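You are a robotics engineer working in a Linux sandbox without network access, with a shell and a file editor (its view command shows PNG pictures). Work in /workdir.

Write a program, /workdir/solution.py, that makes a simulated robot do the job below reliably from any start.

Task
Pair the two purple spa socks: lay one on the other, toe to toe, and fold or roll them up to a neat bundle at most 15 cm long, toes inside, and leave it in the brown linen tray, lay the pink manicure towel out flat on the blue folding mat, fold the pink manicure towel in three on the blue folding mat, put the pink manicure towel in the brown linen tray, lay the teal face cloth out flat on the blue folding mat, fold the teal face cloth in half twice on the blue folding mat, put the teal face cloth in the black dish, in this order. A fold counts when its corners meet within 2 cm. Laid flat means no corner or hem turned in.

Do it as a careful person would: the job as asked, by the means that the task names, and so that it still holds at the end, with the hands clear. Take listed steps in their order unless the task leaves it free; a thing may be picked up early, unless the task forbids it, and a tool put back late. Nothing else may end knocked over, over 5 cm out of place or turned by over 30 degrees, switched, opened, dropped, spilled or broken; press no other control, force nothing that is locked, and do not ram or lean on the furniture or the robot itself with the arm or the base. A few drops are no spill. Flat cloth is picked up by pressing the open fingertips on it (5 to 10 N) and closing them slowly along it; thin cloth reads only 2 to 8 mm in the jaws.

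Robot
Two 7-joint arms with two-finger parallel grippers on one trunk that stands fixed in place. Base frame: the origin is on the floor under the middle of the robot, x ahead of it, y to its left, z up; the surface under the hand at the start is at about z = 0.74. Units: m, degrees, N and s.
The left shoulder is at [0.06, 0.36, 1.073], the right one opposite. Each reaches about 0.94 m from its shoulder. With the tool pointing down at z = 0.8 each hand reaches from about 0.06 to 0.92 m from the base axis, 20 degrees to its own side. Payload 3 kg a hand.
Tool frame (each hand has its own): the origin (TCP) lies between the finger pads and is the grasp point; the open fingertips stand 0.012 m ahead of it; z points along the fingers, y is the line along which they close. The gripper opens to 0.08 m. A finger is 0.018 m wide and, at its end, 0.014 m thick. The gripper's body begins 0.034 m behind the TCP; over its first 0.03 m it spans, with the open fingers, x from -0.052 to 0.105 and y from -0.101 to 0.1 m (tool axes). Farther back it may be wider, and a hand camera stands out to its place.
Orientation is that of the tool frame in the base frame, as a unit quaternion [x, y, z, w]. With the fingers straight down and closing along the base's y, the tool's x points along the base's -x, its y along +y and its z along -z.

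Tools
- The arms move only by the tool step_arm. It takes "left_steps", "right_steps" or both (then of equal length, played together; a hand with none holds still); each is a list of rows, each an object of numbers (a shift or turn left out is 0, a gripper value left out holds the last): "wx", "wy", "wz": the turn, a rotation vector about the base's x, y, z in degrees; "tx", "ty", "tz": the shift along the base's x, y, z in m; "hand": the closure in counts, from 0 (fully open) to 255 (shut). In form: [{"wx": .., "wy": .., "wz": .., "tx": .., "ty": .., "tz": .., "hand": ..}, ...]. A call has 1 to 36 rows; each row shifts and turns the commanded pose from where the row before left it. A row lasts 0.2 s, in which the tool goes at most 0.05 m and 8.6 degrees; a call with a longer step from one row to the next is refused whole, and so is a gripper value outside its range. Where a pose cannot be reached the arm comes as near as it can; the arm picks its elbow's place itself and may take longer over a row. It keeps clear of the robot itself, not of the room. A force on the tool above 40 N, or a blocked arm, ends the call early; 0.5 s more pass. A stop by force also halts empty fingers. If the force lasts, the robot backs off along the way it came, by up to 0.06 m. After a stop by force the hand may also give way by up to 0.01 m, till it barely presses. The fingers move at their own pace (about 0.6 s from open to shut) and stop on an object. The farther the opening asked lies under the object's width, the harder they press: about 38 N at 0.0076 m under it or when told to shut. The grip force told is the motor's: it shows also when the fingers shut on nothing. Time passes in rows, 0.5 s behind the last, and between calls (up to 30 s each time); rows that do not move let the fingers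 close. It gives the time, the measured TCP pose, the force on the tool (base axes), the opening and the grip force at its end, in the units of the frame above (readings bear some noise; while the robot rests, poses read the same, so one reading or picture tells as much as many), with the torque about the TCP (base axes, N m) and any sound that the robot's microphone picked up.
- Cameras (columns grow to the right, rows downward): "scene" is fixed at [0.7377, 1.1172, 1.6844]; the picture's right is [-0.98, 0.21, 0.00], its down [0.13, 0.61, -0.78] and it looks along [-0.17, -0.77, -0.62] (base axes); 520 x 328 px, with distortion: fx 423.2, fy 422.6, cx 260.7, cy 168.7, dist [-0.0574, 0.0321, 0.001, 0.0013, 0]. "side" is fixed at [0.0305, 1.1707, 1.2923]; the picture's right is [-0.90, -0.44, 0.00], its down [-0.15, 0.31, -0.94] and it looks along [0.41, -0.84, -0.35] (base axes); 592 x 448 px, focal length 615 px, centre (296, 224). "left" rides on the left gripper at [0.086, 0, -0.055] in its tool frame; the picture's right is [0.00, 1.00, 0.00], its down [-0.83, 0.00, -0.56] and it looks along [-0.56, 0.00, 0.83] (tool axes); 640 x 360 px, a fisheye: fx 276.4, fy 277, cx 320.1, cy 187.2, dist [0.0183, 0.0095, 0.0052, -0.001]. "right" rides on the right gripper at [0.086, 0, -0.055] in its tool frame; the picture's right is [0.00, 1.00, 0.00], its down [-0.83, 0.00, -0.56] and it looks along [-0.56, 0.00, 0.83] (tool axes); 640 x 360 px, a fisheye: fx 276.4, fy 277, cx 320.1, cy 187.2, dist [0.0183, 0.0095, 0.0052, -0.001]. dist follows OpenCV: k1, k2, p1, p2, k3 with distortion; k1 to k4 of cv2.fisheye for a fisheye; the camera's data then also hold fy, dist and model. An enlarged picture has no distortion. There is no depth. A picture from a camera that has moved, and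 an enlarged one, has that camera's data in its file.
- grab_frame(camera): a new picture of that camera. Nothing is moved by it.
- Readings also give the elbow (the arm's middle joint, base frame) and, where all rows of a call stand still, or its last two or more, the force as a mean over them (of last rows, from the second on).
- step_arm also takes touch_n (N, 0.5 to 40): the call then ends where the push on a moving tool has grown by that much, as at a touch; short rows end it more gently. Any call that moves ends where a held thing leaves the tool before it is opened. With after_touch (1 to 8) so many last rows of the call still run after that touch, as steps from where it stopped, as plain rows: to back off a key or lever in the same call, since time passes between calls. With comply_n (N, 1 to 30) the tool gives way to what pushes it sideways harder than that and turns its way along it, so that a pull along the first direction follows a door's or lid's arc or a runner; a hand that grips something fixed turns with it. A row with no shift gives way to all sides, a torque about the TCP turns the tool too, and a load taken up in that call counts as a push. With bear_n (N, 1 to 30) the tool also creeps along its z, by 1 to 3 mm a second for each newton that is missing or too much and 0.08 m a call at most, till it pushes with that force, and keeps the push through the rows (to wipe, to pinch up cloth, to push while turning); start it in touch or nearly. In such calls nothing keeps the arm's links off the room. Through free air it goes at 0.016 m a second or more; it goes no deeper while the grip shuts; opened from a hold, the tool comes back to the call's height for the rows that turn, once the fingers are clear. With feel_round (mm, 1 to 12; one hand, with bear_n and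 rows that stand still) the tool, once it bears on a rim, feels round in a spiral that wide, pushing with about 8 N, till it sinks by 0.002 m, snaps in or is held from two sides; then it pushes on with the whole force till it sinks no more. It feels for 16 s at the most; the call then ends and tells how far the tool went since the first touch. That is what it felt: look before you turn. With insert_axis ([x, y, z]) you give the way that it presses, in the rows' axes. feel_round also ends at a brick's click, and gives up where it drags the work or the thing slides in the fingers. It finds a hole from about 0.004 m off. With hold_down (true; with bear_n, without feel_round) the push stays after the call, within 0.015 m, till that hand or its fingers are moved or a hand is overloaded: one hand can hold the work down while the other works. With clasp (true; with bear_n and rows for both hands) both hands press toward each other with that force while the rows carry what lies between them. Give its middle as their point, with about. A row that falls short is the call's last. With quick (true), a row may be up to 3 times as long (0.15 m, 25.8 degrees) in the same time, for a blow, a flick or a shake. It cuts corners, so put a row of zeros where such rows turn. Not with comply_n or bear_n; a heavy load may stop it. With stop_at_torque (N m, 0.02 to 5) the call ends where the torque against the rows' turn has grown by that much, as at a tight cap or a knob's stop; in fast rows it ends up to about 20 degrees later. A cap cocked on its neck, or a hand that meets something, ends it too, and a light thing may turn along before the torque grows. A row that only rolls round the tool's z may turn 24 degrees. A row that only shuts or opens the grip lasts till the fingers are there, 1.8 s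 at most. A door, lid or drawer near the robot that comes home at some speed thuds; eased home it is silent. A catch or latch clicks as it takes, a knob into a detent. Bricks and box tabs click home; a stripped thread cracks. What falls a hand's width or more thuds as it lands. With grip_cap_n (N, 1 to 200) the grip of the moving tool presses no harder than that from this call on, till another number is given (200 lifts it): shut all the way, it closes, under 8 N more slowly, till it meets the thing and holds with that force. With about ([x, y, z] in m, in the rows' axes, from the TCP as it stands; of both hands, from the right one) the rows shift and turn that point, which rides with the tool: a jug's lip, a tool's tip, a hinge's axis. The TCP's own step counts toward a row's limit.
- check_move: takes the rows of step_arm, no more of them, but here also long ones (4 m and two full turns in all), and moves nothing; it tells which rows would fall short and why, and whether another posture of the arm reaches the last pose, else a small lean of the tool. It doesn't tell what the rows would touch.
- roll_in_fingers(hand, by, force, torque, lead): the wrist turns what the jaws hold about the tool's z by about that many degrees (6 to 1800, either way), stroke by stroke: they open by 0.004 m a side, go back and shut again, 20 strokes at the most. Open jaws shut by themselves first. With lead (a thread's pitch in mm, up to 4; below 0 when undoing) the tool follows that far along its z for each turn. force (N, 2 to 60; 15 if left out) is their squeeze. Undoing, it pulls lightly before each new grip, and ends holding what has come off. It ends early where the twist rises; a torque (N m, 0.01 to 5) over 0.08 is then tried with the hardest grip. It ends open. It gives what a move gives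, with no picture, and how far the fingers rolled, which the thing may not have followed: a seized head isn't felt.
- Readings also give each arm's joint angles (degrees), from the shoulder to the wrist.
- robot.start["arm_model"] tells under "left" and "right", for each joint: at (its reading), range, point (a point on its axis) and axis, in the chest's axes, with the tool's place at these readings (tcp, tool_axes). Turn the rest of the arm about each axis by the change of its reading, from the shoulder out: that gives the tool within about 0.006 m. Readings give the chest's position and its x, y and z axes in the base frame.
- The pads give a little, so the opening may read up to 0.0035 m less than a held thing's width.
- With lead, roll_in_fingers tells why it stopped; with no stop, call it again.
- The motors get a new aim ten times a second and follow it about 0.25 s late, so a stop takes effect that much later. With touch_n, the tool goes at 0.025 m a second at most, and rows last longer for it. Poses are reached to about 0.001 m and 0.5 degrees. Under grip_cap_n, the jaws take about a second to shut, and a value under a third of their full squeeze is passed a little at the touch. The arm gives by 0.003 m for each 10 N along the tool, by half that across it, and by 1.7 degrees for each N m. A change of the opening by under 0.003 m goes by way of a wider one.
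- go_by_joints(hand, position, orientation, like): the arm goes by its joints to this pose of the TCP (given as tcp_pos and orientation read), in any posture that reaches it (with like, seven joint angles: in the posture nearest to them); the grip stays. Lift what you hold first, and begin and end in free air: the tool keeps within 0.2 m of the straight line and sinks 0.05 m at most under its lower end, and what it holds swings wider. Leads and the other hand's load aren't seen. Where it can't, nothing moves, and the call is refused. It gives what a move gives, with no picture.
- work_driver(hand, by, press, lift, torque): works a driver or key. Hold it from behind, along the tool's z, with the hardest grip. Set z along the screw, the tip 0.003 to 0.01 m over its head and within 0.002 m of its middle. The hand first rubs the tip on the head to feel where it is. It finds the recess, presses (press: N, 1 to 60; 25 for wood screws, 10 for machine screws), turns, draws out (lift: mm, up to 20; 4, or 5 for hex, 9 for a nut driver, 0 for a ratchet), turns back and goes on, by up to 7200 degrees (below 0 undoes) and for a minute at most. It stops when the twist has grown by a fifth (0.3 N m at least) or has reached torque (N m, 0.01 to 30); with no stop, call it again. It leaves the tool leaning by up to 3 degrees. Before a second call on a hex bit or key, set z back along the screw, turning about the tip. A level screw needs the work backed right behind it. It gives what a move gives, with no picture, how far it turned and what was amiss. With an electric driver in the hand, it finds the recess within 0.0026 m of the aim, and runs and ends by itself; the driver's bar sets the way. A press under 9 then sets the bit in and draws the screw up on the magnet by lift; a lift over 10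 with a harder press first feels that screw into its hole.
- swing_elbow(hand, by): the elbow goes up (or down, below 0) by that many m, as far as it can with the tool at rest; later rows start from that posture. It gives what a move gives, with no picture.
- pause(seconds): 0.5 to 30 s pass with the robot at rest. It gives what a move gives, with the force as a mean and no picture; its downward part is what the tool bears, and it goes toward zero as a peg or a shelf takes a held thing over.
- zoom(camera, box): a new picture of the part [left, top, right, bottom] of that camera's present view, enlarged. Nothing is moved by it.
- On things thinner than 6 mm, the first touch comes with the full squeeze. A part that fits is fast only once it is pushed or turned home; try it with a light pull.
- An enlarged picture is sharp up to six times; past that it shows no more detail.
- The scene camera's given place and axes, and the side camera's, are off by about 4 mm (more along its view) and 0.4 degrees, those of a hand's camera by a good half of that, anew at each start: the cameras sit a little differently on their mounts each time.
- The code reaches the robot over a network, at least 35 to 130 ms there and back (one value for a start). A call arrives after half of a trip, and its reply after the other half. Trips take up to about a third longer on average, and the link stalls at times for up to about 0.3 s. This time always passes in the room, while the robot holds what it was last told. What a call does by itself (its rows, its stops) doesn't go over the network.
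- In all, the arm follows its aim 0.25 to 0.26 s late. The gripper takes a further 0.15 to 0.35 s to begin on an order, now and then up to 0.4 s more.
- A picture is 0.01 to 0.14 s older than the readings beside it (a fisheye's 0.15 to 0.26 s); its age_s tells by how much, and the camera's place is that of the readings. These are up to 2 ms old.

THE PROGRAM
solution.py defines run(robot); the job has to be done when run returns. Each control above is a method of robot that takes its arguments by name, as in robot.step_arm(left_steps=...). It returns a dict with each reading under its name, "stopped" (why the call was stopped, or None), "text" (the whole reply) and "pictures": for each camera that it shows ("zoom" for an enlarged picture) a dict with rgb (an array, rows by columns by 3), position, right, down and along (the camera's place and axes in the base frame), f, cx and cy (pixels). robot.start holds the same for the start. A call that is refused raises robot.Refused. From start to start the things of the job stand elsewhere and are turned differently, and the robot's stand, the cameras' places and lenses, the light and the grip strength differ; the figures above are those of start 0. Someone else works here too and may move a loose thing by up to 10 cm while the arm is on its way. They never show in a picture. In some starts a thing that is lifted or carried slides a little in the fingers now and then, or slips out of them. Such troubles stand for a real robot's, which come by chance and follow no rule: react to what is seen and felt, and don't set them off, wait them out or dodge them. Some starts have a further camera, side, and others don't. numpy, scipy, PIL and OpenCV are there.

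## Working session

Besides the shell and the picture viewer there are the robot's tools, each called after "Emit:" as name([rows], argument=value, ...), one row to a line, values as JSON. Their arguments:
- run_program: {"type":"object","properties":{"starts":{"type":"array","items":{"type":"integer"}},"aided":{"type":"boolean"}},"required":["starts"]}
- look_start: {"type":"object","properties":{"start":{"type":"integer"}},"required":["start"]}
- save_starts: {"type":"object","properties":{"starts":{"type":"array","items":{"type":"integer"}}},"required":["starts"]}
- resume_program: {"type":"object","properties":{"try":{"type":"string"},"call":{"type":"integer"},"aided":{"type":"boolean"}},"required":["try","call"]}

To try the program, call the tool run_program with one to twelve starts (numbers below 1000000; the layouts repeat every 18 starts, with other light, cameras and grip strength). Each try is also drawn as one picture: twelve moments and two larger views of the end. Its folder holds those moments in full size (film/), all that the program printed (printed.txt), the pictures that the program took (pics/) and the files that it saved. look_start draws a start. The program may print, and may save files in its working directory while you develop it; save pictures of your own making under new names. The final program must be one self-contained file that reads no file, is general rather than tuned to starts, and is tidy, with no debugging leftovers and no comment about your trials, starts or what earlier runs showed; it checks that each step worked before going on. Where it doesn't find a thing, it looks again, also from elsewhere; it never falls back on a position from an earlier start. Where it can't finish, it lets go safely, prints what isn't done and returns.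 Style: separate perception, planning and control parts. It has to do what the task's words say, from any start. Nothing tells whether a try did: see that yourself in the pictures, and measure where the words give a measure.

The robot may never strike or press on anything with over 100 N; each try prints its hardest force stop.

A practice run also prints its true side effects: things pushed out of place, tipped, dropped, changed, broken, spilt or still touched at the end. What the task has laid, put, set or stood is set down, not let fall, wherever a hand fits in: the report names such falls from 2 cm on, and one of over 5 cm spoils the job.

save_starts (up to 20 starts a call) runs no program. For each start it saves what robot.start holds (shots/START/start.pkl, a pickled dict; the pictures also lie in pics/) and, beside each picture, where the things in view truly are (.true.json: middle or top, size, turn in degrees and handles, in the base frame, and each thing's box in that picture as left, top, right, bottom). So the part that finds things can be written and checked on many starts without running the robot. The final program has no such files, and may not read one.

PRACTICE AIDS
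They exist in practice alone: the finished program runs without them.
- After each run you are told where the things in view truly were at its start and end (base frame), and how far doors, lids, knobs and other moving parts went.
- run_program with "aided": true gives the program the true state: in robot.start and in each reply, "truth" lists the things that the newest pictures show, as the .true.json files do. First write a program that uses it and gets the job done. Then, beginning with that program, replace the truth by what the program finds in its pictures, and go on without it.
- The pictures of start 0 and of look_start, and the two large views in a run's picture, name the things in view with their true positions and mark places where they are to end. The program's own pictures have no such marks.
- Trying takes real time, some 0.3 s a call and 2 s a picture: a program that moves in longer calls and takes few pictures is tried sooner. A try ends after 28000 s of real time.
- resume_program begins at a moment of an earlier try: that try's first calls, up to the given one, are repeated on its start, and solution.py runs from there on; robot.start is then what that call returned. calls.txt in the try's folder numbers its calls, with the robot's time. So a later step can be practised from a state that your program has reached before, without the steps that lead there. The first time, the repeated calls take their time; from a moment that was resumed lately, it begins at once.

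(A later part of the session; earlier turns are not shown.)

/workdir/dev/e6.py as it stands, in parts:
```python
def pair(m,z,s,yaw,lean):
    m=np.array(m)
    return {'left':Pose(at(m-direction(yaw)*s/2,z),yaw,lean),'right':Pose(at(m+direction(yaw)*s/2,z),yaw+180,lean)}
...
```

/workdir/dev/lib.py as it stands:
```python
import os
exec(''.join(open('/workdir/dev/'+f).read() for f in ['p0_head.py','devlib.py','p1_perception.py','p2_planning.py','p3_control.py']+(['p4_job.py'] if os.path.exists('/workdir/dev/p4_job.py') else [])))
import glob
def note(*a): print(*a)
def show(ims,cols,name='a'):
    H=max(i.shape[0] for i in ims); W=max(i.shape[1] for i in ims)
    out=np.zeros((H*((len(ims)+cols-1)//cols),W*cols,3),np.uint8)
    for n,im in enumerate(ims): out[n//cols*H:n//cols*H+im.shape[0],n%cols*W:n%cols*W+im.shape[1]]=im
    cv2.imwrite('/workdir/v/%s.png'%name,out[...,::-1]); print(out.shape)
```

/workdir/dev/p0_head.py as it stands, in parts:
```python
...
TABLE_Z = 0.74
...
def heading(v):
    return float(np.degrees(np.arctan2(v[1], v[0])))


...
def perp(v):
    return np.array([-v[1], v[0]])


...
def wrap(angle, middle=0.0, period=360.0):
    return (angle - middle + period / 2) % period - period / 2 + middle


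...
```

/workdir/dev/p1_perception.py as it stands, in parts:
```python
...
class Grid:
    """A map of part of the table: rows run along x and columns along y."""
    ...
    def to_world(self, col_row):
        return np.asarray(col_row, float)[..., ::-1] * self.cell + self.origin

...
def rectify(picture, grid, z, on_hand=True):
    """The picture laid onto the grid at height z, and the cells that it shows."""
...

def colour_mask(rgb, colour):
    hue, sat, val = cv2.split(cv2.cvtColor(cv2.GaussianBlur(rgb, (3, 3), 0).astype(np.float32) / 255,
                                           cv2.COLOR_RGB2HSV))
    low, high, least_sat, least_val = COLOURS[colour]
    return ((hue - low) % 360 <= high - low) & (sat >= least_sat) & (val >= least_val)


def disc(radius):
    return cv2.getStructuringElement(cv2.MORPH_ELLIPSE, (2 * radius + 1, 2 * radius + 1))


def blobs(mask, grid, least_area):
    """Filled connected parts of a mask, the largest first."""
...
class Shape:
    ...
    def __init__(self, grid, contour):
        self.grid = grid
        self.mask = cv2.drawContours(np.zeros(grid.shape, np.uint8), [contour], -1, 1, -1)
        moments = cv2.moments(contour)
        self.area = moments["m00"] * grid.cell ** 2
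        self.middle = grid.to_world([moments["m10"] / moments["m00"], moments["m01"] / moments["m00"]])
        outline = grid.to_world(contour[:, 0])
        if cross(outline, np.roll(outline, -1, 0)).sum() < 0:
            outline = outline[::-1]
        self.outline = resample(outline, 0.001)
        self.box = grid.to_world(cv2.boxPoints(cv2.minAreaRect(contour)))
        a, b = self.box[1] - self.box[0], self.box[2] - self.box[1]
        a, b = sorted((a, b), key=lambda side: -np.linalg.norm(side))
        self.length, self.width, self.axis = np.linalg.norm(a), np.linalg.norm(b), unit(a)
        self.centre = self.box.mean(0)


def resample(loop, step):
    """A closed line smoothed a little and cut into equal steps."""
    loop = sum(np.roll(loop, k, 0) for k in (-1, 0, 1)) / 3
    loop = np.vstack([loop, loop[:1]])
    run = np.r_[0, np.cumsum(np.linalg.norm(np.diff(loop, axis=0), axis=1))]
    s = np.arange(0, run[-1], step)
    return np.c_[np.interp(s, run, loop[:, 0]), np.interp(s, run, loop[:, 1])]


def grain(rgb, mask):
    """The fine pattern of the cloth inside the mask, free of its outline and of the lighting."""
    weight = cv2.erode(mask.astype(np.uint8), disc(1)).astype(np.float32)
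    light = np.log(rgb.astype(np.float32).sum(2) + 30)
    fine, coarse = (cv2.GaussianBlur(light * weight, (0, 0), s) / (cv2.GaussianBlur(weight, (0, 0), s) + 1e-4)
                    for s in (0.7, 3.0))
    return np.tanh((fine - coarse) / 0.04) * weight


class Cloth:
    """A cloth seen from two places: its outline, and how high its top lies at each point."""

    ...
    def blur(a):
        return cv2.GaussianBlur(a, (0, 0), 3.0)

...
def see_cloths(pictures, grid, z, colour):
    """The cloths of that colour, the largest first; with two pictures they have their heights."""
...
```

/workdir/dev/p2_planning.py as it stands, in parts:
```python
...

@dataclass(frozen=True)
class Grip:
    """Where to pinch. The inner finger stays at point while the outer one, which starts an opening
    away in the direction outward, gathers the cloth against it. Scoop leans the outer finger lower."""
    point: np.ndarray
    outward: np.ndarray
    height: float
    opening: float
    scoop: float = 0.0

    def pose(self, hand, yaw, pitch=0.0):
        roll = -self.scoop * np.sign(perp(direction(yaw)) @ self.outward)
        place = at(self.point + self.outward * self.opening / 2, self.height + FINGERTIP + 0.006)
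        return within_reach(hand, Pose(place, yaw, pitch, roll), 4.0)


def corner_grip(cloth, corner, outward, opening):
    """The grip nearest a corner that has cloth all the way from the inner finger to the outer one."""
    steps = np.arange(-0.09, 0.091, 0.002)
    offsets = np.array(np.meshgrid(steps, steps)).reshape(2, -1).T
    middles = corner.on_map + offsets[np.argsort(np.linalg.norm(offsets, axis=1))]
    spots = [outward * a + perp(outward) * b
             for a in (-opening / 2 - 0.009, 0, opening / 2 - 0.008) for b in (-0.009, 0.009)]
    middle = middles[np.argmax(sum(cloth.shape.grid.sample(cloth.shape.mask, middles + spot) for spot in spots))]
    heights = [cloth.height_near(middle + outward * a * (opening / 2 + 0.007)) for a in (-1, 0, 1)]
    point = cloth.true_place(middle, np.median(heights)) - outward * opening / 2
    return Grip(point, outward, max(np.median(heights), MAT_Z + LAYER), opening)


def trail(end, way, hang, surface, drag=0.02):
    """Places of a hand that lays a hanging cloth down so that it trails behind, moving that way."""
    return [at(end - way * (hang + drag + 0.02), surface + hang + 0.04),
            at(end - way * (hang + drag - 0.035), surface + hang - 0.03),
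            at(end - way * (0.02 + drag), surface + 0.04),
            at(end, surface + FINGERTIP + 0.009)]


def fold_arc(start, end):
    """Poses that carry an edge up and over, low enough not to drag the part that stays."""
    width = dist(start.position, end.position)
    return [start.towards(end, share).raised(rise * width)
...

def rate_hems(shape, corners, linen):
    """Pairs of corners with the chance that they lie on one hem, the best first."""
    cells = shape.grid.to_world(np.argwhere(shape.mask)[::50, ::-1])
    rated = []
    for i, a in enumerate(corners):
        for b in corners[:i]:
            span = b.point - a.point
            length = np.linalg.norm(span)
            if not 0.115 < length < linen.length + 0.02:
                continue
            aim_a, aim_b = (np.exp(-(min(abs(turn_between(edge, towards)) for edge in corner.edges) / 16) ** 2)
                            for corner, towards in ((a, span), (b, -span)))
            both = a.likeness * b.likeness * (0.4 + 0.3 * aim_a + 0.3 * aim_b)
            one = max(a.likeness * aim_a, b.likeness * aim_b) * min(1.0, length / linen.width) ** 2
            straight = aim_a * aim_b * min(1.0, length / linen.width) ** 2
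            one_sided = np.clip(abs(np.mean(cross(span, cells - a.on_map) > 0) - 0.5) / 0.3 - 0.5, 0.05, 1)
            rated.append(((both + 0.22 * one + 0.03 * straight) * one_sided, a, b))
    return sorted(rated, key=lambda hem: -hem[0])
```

View /workdir/v/a.png

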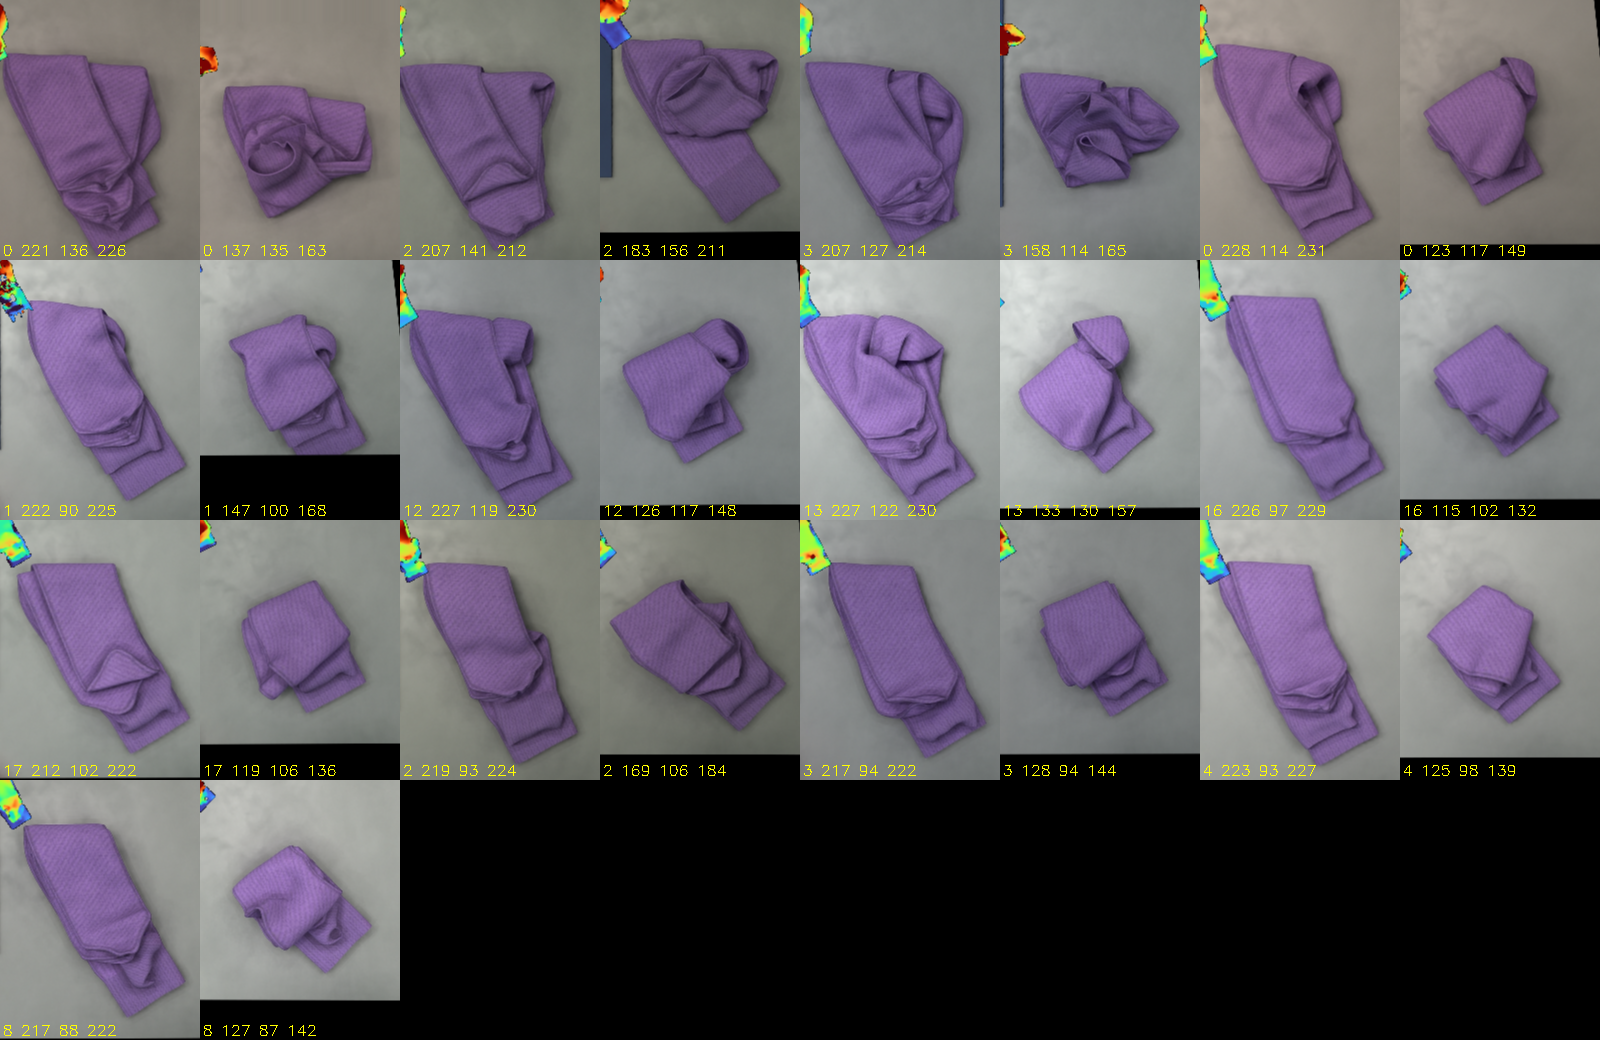

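```bash
cd /workdir/dev && cat > t6.py <<'E'
from lib import *
ims=[]
g=Grid([0.6,-0.05],np.array([0.42,0.8]),0.003)
for n in (0,3,5,10):
    P=pickle.load(open('/workdir/runs/009_start%d/d001_survey.pkl'%n,'rb'))
    for p in P:
        rgb,seen=rectify(p,g,0.745); ims.append(np.where(seen[...,None],rgb,rgb//3))
print([p['position'] for p in P])
show([cv2.resize(i,None,fx=0.85,fy=0.85) for i in ims],4)
E
python3 t6.py
```

```text
[array([0.4493, 0.3004, 1.2211]), array([ 0.4484, -0.2976,  1.2198]), array([0.651 , 0.2997, 1.2168]), array([ 0.6498, -0.3   ,  1.216 ])]
(952, 1812, 3)
```

View /workdir/v/a.png

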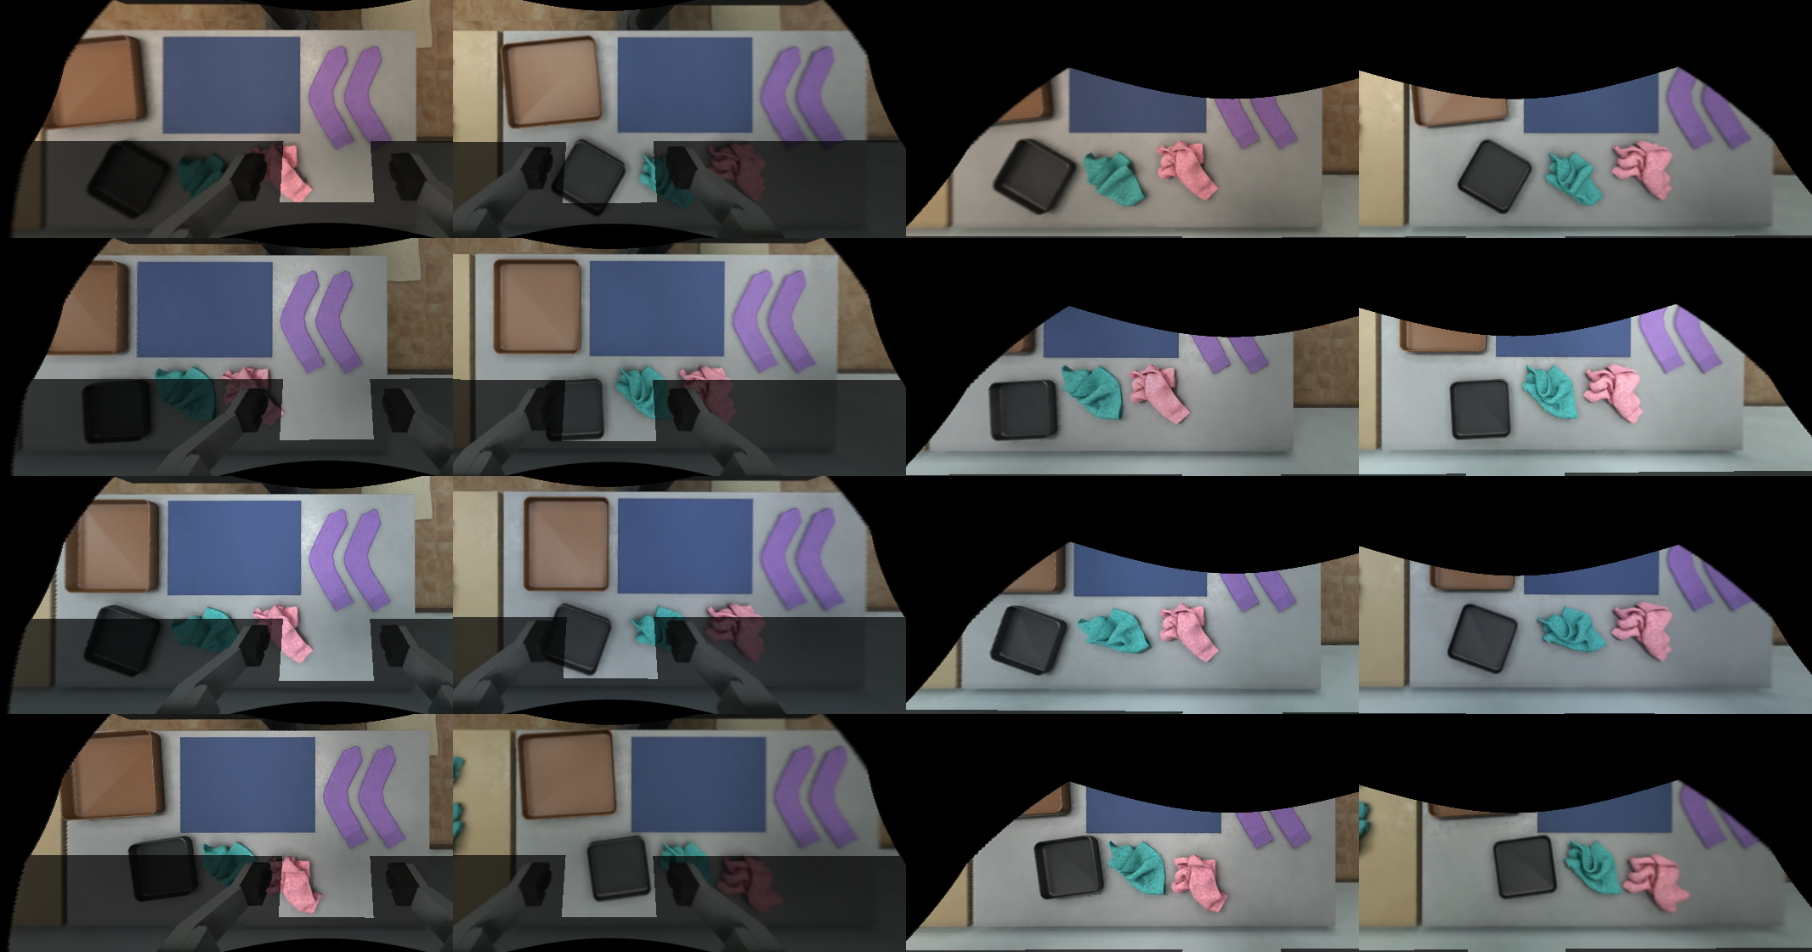

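Emit:
save_starts(starts=[900,901,902,903,904,905,906,907,908,909,910,911,912,913,914,915,916,917,918,919])

```text
shots/900: start.pkl, pics/000_scene.true.json, pics/000_right.true.json, pics/000_left.true.json, pics/000_side.true.json
shots/901: start.pkl, pics/000_scene.true.json, pics/000_right.true.json, pics/000_left.true.json, pics/000_side.true.json
shots/902: start.pkl, pics/000_scene.true.json, pics/000_right.true.json, pics/000_left.true.json, pics/000_side.true.json
shots/903: start.pkl, pics/000_scene.true.json, pics/000_right.true.json, pics/000_left.true.json, pics/000_side.true.json
shots/904: start.pkl, pics/000_scene.true.json, pics/000_right.true.json, pics/000_left.true.json, pics/000_side.true.json
shots/905: start.pkl, pics/000_scene.true.json, pics/000_right.true.json, pics/000_left.true.json, pics/000_side.true.json
shots/906: start.pkl, pics/000_scene.true.json, pics/000_right.true.json, pics/000_left.true.json, pics/000_side.true.json
shots/907: start.pkl, pics/000_scene.true.json, pics/000_right.true.json, pics/000_left.true.json, pics/000_side.true.json
shots/908: start.pkl, pics/000_scene.true.json, pics/000_right.true.json, pics/000_left.true.json, pics/000_side.true.json
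shots/909: start.pkl, pics/000_scene.true.json, pics/000_right.true.json, pics/000_left.true.json, pics/000_side.true.json
shots/910: start.pkl, pics/000_scene.true.json, pics/000_right.true.json, pics/000_left.true.json, pics/000_side.true.json
shots/911: start.pkl, pics/000_scene.true.json, pics/000_right.true.json, pics/000_left.true.json, pics/000_side.true.json
shots/912: start.pkl, pics/000_scene.true.json, pics/000_right.true.json, pics/000_left.true.json, pics/000_side.true.json
shots/913: start.pkl, pics/000_scene.true.json, pics/000_right.true.json, pics/000_left.true.json, pics/000_side.true.json
shots/914: start.pkl, pics/000_scene.true.json, pics/000_right.true.json, pics/000_left.true.json, pics/000_side.true.json
shots/915: start.pkl, pics/000_scene.true.json, pics/000_right.true.json, pics/000_left.true.json, pics/000_side.true.json
shots/916: start.pkl, pics/000_scene.true.json, pics/000_right.true.json, pics/000_left.true.json, pics/000_side.true.json
shots/917: start.pkl, pics/000_scene.true.json, pics/000_right.true.json, pics/000_left.true.json, pics/000_side.true.json
shots/918: start.pkl, pics/000_scene.true.json, pics/000_right.true.json, pics/000_left.true.json, pics/000_side.true.json
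shots/919: start.pkl, pics/000_scene.true.json, pics/000_right.true.json, pics/000_left.true.json, pics/000_side.true.json
```

```bash
cd /workdir && python3 -c "
import json,numpy as np
for n in range(18):
    T=json.load(open('shots/%d/pics/000_scene.true.json'%n))['things']
    f=lambda k:[t for t in T if k in t['name']][0]
    m=np.array(f('mat')['top'][:2]); t=f('tray'); d=f('dish')
    print(n,m,f('mat')['yaw'],'tray',t['top'][:2],(t['top'][:2]-m).round(3),t['yaw'],'dish',(d['top'][:2]-m).round(3),d['yaw'],'left reach',round(np.hypot(t['top'][0]-0.075-0.06,t['top'][1]+0.075-0.36),3))
"
```

```text
0 [ 0.48 -0.03] -90.0 tray [0.469, -0.494] [-0.011 -0.464] 6.0 dish [ 0.318 -0.34 ] 60.0 left reach 0.848
1 [ 0.43 -0.03] -90.0 tray [0.425, -0.445] [-0.005 -0.415] -90.0 dish [ 0.36  -0.302] 136.0 left reach 0.785
2 [0.48 0.02] -90.0 tray [0.457, -0.391] [-0.023 -0.411] -179.0 dish [ 0.335 -0.374] -90.0 left reach 0.749
3 [ 0.43 -0.13] -90.0 tray [0.425, -0.545] [-0.005 -0.415] -90.0 dish [ 0.352 -0.29 ] 93.0 left reach 0.879
4 [ 0.43 -0.03] -90.0 tray [0.425, -0.445] [-0.005 -0.415] -90.0 dish [ 0.321 -0.34 ] -158.0 left reach 0.785
5 [ 0.43 -0.03] -90.0 tray [0.425, -0.445] [-0.005 -0.415] -90.0 dish [ 0.324 -0.382] -109.0 left reach 0.785
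6 [ 0.43 -0.03] -90.0 tray [0.425, -0.445] [-0.005 -0.415] -90.0 dish [ 0.362 -0.351] -144.0 left reach 0.785
7 [0.48 0.02] -90.0 tray [0.432, -0.414] [-0.048 -0.434] -180.0 dish [ 0.324 -0.363] 165.0 left reach 0.759
8 [0.43 0.02] -90.0 tray [0.425, -0.395] [-0.005 -0.415] -90.0 dish [ 0.324 -0.275] 102.0 left reach 0.739
9 [ 0.43 -0.03] -90.0 tray [0.425, -0.445] [-0.005 -0.415] -90.0 dish [ 0.295 -0.372] 14.0 left reach 0.785
10 [0.43 0.02] -90.0 tray [0.397, -0.439] [-0.033 -0.459] 4.0 dish [ 0.289 -0.285] 98.0 left reach 0.77
11 [ 0.43 -0.03] -90.0 tray [0.425, -0.445] [-0.005 -0.415] -90.0 dish [ 0.314 -0.303] -88.0 left reach 0.785
12 [ 0.43 -0.08] -90.0 tray [0.425, -0.495] [-0.005 -0.415] -90.0 dish [ 0.326 -0.383] -158.0 left reach 0.832
13 [ 0.48 -0.08] -90.0 tray [0.481, -0.552] [ 0.001 -0.472] -92.0 dish [ 0.363 -0.351] -9.0 left reach 0.906
14 [ 0.43 -0.03] -90.0 tray [0.437, -0.453] [ 0.007 -0.423] -4.0 dish [ 0.342 -0.407] -63.0 left reach 0.797
15 [ 0.48 -0.08] -90.0 tray [0.475, -0.495] [-0.005 -0.415] -90.0 dish [ 0.356 -0.346] 90.0 left reach 0.851
16 [ 0.48 -0.08] -90.0 tray [0.475, -0.495] [-0.005 -0.415] -90.0 dish [ 0.298 -0.283] 98.0 left reach 0.851
17 [ 0.43 -0.08] -90.0 tray [0.425, -0.495] [-0.005 -0.415] -90.0 dish [ 0.309 -0.33 ] -70.0 left reach 0.832
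```

```bash
cd /workdir/dev && cp p1_perception.py old_p1.py && cp p2_planning.py old_p2.py && cp p3_control.py old_p3.py && python3 - <<'E'
s=open('p1_perception.py').read()
s=s.replace('''def colour_mask(rgb, colour):
    hue, sat, val = cv2.split(cv2.cvtColor(cv2.GaussianBlur(rgb, (3, 3), 0).astype(np.float32) / 255,
                                           cv2.COLOR_RGB2HSV))
''','''def colour_mask(rgb, colour):
    hue, sat, val = cv2.split(cv2.cvtColor(cv2.GaussianBlur(rgb, (3, 3), 0).astype(np.float32) / 255,
                                           cv2.COLOR_RGB2HSV))
    if colour == "black":
        surround = cv2.morphologyEx(cv2.blur(val, (5, 5)), cv2.MORPH_CLOSE, np.ones((91, 91), np.uint8))
        return (val < 0.66 * surround) & (sat * val < 0.075)
''')
s=s.replace('''        self.centre = self.box.mean(0)

''','''        self.centre = self.box.mean(0)

    @property
    def points(self):
        return self.grid.to_world(np.argwhere(self.mask)[:, ::-1])

    @property
    def diameter(self):
        tips = self.outline[::3]
        return float(np.linalg.norm(tips[:, None] - tips[None], axis=2).max())

    def side_towards(self, way):
        """The outward direction of the rectangle's side that faces that way, and its distance from the centre."""
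        sides = [(sign * axis, size / 2) for axis, size in ((self.axis, self.length), (perp(self.axis), self.width))
                 for sign in (1, -1)]
        return max(sides, key=lambda side: side[0] @ way)

    def clearance(self, points):
        """How far inside the rectangle the outermost of these points lies; below 0 it sticks out."""
        offsets = np.abs((np.atleast_2d(points) - self.centre) @ np.c_[self.axis, perp(self.axis)])
        return float((np.array([self.length, self.width]) / 2 - offsets).min())

''')
s=s.replace('''def grain(rgb, mask):''','''@dataclass(frozen=True)
class Thing:
    """A thing of the job. One that keeps its form has its outline at z; sizes are as it lies flat."""
    name: str
    colour: str
    length: float
    width: float
    z: float = MAT_Z + 0.004
    rigid: bool = False

    @property
    def diagonal(self):
        return float(np.hypot(self.length, self.width))


MAT = Thing("blue folding mat", "blue", 0.48, 0.34, MAT_Z, True)
TRAY = Thing("brown linen tray", "brown", 0.32, 0.29, TABLE_Z + 0.03, True)
DISH = Thing("black dish", "black", 0.20, 0.20, TABLE_Z + 0.025, True)
SOCKS = Thing("purple spa socks", "purple", 0.38, 0.08, TABLE_Z + 0.003)
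TOWEL = Thing("pink manicure towel", "pink", 0.38, 0.255)
FACE_CLOTH = Thing("teal face cloth", "teal", 0.255, 0.255)
THINGS = (MAT, TRAY, DISH, SOCKS, TOWEL, FACE_CLOTH)
TABLE_MAP = Grid((0.63, 0.0), np.array([0.45, 0.81]), 0.003)
TABLE_HALF_WIDTH = 0.66


def is_whole(shape, seen):
    """Whether a shape keeps off the edge of what the picture shows."""
    return not (shape.mask > cv2.erode(seen.astype(np.uint8), disc(2), borderValue=0)).any()


def find_thing(picture, thing, mat):
    """The shapes of a thing that a wide picture shows on the table with the mat, the likeliest first."""
    rgb, seen = rectify(picture, TABLE_MAP, thing.z)
    mask = colour_mask(rgb, thing.colour) & seen
    if mat is not None and thing is not MAT:
        offsets = TABLE_MAP.points(thing.z)[..., :2] - mat.centre
        mask &= (offsets[..., 0] > -mat.width / 2 - 0.022) & (np.abs(offsets[..., 1]) < TABLE_HALF_WIDTH)
    if not thing.rigid:
        return blobs(mask, TABLE_MAP, 0.003)
    found = []
    for rough in blobs(mask, TABLE_MAP, 0.4 * thing.length * thing.width):
        for shape in blobs(cv2.morphologyEx(rough.mask, cv2.MORPH_OPEN, disc(6)), TABLE_MAP, 0.02):
            misfit = max(abs(shape.length / thing.length - 1), abs(shape.width / thing.width - 1))
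            if misfit < 0.18 and shape.area > 0.6 * shape.length * shape.width and is_whole(shape, seen):
                found.append((misfit, shape))
    return [shape for _, shape in sorted(found, key=lambda pair: pair[0])]


def camera_offset(pictures, grid):
    """By how much a hand's camera stands lower than it is said to, told by the mat seen from two places."""
    shapes = [blobs(colour_mask(rgb, MAT.colour) & seen, grid, 0.05)
              for rgb, seen in (rectify(picture, grid, MAT_Z) for picture in pictures)]
    if not all(shapes):
        return 0.0
    middles = []
    for found in shapes:
        cells = found[0].mask
        rows = np.flatnonzero(cells.sum(1) > 0.9 * cells.sum(1).max())[10:-10]
        middles.append(np.median([np.flatnonzero(cells[row])[[0, -1]].mean() for row in rows]) * grid.cell)
    first, second = (picture["position"] for picture in pictures)
    parallax = (middles[1] - middles[0]) / (first[1] - second[1])
    return float(np.clip(parallax * (first[2] - MAT_Z), -0.015, 0.015))


def grain(rgb, mask):''')
open('p1_perception.py','w').write(s)
s=open('p2_planning.py').read()
a=s.index('@dataclass(frozen=True)\nclass Linen'); b=s.index('def rate_hems')
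s=s[:a]+s[b:]
open('p2_planning.py','w').write(s)
E
cat > t7.py <<'E'
from lib import *
import json
def tr(n):
    T=json.load(open('/workdir/shots/%d/pics/000_scene.true.json'%(n%18)))['things']
    return {t.name:[x for x in T if x['name'][:12]==t.name[:12]] for t in THINGS}
for n in range(12):
    P=pickle.load(open('/workdir/runs/009_start%d/d001_survey.pkl'%n,'rb')); T=tr(n)
    mat=find_thing(P[0],MAT,None)[0]; out=[]
    for th in THINGS[:3]:
        for k,p in enumerate(P):
            L=find_thing(p,th,mat)
            if L:
                s=L[0]; out.append('%s%d %s %d/%d y%.0f'%(th.colour[:3],k,((s.centre-T[th.name][0]['top'][:2])*1e3).round().astype(int),1e3*s.length,1e3*s.width,wrap(heading(s.axis)-T[th.name][0]['yaw'],0,90)))
    print(n,' | '.join(out), [[len(find_thing(p,th,mat)) for p in P] for th in THINGS[3:]])
# calibration
for d in sorted(glob.glob('/workdir/runs/011_start*')):
    out=[]
    for f in sorted(glob.glob(d+'/d*.pkl')):
        if not ('pink' in f or 'teal' in f): continue
        p,m,h,z=pickle.load(open(f,'rb'))
        if h[1]<0.26: continue
        g=Grid(m,np.array(h),0.001); c=see_cloths(p,g,z,f[-8:-4])[0]
        if c.shape.area<0.06: continue
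        out.append('%s %.1f/%.1f'%('L' if p[0]['position'][1]<p[1]['position'][1] else 'R',1e3*camera_offset(p,g),1e3*(np.nanpercentile(c.heights,25)-MAT_Z)))
    print(d[-8:],out[:7])
E
python3 t7.py
```

```text
0 blu0 [-1 -3] 474/333 y0 | blu1 [-1 -2] 471/333 y0 | bro1 [-1 -1] 323/286 y-0 | bla3 [0 5] 210/206 y0 [[2, 2, 2, 2], [1, 0, 1, 1], [0, 1, 1, 1]]
1 blu0 [-2  3] 468/333 y0 | blu1 [ 4 -3] 474/332 y0 | bro1 [ 3 -1] 314/285 y0 | bla3 [19  0] 226/224 y-1 [[2, 2, 2, 2], [1, 1, 1, 1], [1, 1, 1, 1]]
2 blu0 [-3 -4] 471/330 y0 | blu1 [ 0 -7] 465/330 y0 | bro0 [-3 10] 344/288 y0 | bro1 [ 1 -2] 318/289 y1 | bla3 [-1 -1] 200/200 y0 [[2, 2, 2, 2], [1, 0, 1, 1], [0, 0, 1, 1]]
3 blu0 [ 1 -1] 471/332 y0 | blu1 [-2 -1] 471/333 y0 | bro1 [-4  3] 314/285 y0 | bla3 [-4  3] 204/201 y0 [[2, 2, 2, 2], [1, 1, 1, 1], [1, 1, 1, 1]]
4 blu0 [-3  5] 465/326 y0 | blu1 [-1 -7] 465/330 y0 | bro1 [-1  1] 308/282 y0 | bla2 [-2 28] 228/211 y0 | bla3 [0 0] 200/199 y-0 [[2, 2, 2, 2], [1, 1, 1, 1], [1, 1, 1, 1]]
5 blu0 [2 4] 471/329 y0 | blu1 [-4  0] 474/336 y0 | bro1 [-5  1] 312/282 y0 | bla2 [ 1 29] 230/207 y-1 | bla3 [-4  4] 206/203 y-0 [[2, 2, 2, 2], [1, 1, 1, 1], [0, 1, 1, 1]]
6 blu0 [-6 -2] 471/332 y0 | blu1 [-1  1] 477/335 y0 | bro1 [-2 -2] 317/287 y0 | bla2 [-3 24] 233/231 y1 | bla3 [13  1] 227/223 y-0 [[2, 2, 2, 2], [1, 0, 1, 1], [1, 1, 1, 1]]
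7 blu0 [-3  4] 468/330 y0 | blu1 [0 2] 477/336 y0 | bro0 [ 0 15] 348/282 y0 | bro1 [ 2 -2] 321/285 y0 | bla2 [-3 21] 229/210 y0 | bla3 [ 0 -1] 208/205 y-0 [[2, 2, 2, 2], [1, 0, 1, 1], [0, 0, 1, 1]]
8 blu0 [1 4] 470/330 y0 | blu1 [-4 -2] 474/336 y0 | bro0 [ 3 24] 314/308 y0 | bro1 [-4 -3] 314/285 y0 | bla2 [ 2 23] 228/205 y0 | bla3 [-4 -3] 204/201 y-0 [[2, 2, 2, 2], [1, 1, 1, 1], [1, 1, 1, 1]]
9 blu0 [-2  0] 468/333 y0 | blu1 [-1 -8] 464/329 y0 | bro1 [ 0 -4] 315/285 y0 | bla2 [-2 22] 235/209 y0 | bla3 [ 0 -4] 203/202 y1 [[2, 2, 2, 2], [1, 0, 1, 1], [0, 0, 1, 1]]
10 blu0 [-2  2] 471/333 y0 | blu1 [-2 -4] 471/333 y0 | bro1 [-4 -2] 317/291 y-0 | bla1 [-7 -3] 209/205 y-1 | bla2 [ 0 19] 229/205 y0 | bla3 [-2 -2] 202/202 y-0 [[2, 2, 2, 2], [1, 0, 1, 1], [1, 1, 1, 1]]
11 blu0 [-3  1] 477/338 y0 | blu1 [ 4 -4] 471/332 y0 | bro1 [ 3 -1] 309/279 y0 | bla1 [-7 -2] 210/200 y0 | bla2 [-4 22] 229/200 y-0 | bla3 [ 3 -1] 200/200 y0 [[2, 2, 2, 2], [1, 1, 1, 1], [0, 0, 1, 1]]
1_start0 ['L 6.5/13.2', 'L 4.3/9.3', 'L 4.3/9.8', 'L 4.4/9.2', 'L 6.3/9.4', 'L 4.0/10.5', 'L 6.6/10.0']
1_start1 ['R -4.4/2.8', 'R -2.1/3.7', 'R -2.2/3.0', 'R 0.0/4.1', 'R -4.4/2.9', 'R -4.1/2.9']
_start12 ['R 2.2/6.5', 'R -2.1/5.1', 'R -2.2/3.1', 'R 0.0/4.8', 'R 0.0/4.5', 'R -2.1/3.4']
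_start13 ['R -2.1/3.3', 'R -2.2/2.8', 'R -6.5/1.3', 'R 0.0/3.5', 'R -2.2/1.3']
_start16 ['R 0.0/6.2', 'R 5.0/6.3', 'R 0.0/6.5', 'R 0.0/6.2', 'R 0.0/6.4', 'R 0.0/4.9', 'R 0.0/6.3']
_start17 ['R 0.0/6.3', 'R 0.0/4.9', 'R -2.1/4.3', 'R 0.0/5.5', 'R 0.0/5.4', 'R -2.1/3.3']
1_start2 ['L -2.2/4.1', 'L -0.0/4.1', 'L -2.1/2.8', 'L -0.0/2.8', 'L -4.3/1.8']
1_start3 ['R -2.1/2.0', 'R 0.0/3.2', 'R -2.2/2.9', 'R 0.0/3.2']
1_start4 ['L -2.1/2.1', 'L -5.0/0.4', 'L -2.2/1.3', 'L -2.2/2.3', 'L -2.2/1.7']
1_start7 ['L -4.3/1.4', 'L 2.2/4.9', 'L -0.0/4.9', 'L 2.1/4.5', 'L -0.0/5.1']
1_start8 ['L -4.4/-0.7', 'L -4.3/0.4', 'L -2.1/1.1', 'L -4.2/0.1', 'L -4.5/0.7']
1_start9 ['R -2.2/3.0', 'R -4.3/2.8', 'R -4.3/1.6', 'R -6.2/1.3', 'R -2.3/2.0', 'R -4.3/0.1']
```

```bash
cd /workdir/dev && sed -n 61,76p e7.py | cut -c1-280; grep -h -A3 -E "bundle " ../runs/009_start*/log.txt | grep -E "pinch|bundle " | cut -c1-150 | head -20; cd .. && python3 dev/rows.py 230 '009_start*' 'bundle\.|carried|tray' 6
```

```text
    c=arms.look('purple',p.heel+p.leg*0.05,(0.13,0.13),True)[0]; keep('bundle',draw_cloth(c)); note('bundle',c.shape.length,c.shape.width,np.nanpercentile(c.heights,[10,50,95]))
    spy('scene',at(c.shape.centre,0.76),0.1,'bundle_s')
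    run=(c.shape.outline-c.shape.middle)@p.leg; lo,hi=run.min(),run.max(); top=float(np.nanpercentile(c.heights,80))
    mid=c.true_place(c.shape.middle,top-0.01)
    k=V['carry']; hand='right'
    if k=='end': g=Grip(mid+p.leg*(lo+0.028),-p.leg,top,0.075,10)
    elif k=='across': g=Grip(mid+p.leg*(lo+0.05),perp(p.leg),top,0.08,0)
    else: g=Grip(mid,-p.leg,top,0.08,0)
    yaw=yaw_for_closing(hand,g.outward); P=g.pose(hand,yaw)
    if not take(arms,{hand:g},{hand:P},'carry'): return
    turn=turn_between(-p.leg,X); goal=tray+[0,-0.085]; off=(g.point-mid)@-p.leg
    hang=(hi-lo)/2+off
    path=[Pose(q,yaw+turn,0,P.roll) for q in trail(goal+X*off,X,hang,0.744,0.0)] if k=='end' else [Pose(at(goal+X*(off-0.015),0.82),yaw+turn),Pose(at(goal+X*off,0.768),yaw+turn)]
    arms.move({hand:[arms.pose(hand).at_height(0.8+hang+0.02),path[0].at_height(0.8+hang+0.02)]},speed=0.15,settle=2)
    spy('scene',arms.position(hand)-[0,0,0.04],0.13,'carried'); dump('overtray',arms.wide_picture(hand)); note('carried',arms.opening(hand))
    arms.move({hand:path},speed=0.08); note('down',arms.push(hand))
[114|987s] bundle 0.13480774366344803 0.13348359785833466 [0.7545 0.7859 0.7954]
[129|1092s] pinch {'right': ((0.7749, -0.3), 0.7622, 0.0071, 8.6)}
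[128|1002s] bundle 0.18553974482599486 0.1016224120870239 [0.7483 0.7692 0.7851]
[143|1214s] pinch {'right': ((0.7612, 0.2), 0.7588, 0.0122, 6.9)}
[109|957s] bundle 0.10667480548109051 0.09990883777422684 [0.7642 0.7898 0.8051]
[128|1136s] pinch {'right': ((0.7752, 1.7), 0.7647, 0.0178, 9.0)}
[138|1256s] bundle 0.19137342735270735 0.0915539554099881 [0.7505 0.7677 0.7948]
[159|1660s] pinch {'right': ((0.7767, 1.3), 0.7685, 0.0028, 6.0)}
[122|1041s] bundle 0.17447068450653347 0.10936627486422316 [0.7564 0.7696 0.7833]
[139|1316s] pinch {'right': ((0.7603, 1.4), 0.7608, 0.0145, 4.4)}
[119|985s] bundle 0.11177721177384072 0.11058669830204339 [0.7676 0.7871 0.8022]
[136|1277s] pinch {'right': ((0.7814, 0.1), 0.778, 0.0118, 2.3)}
(525, 1380, 3)
```

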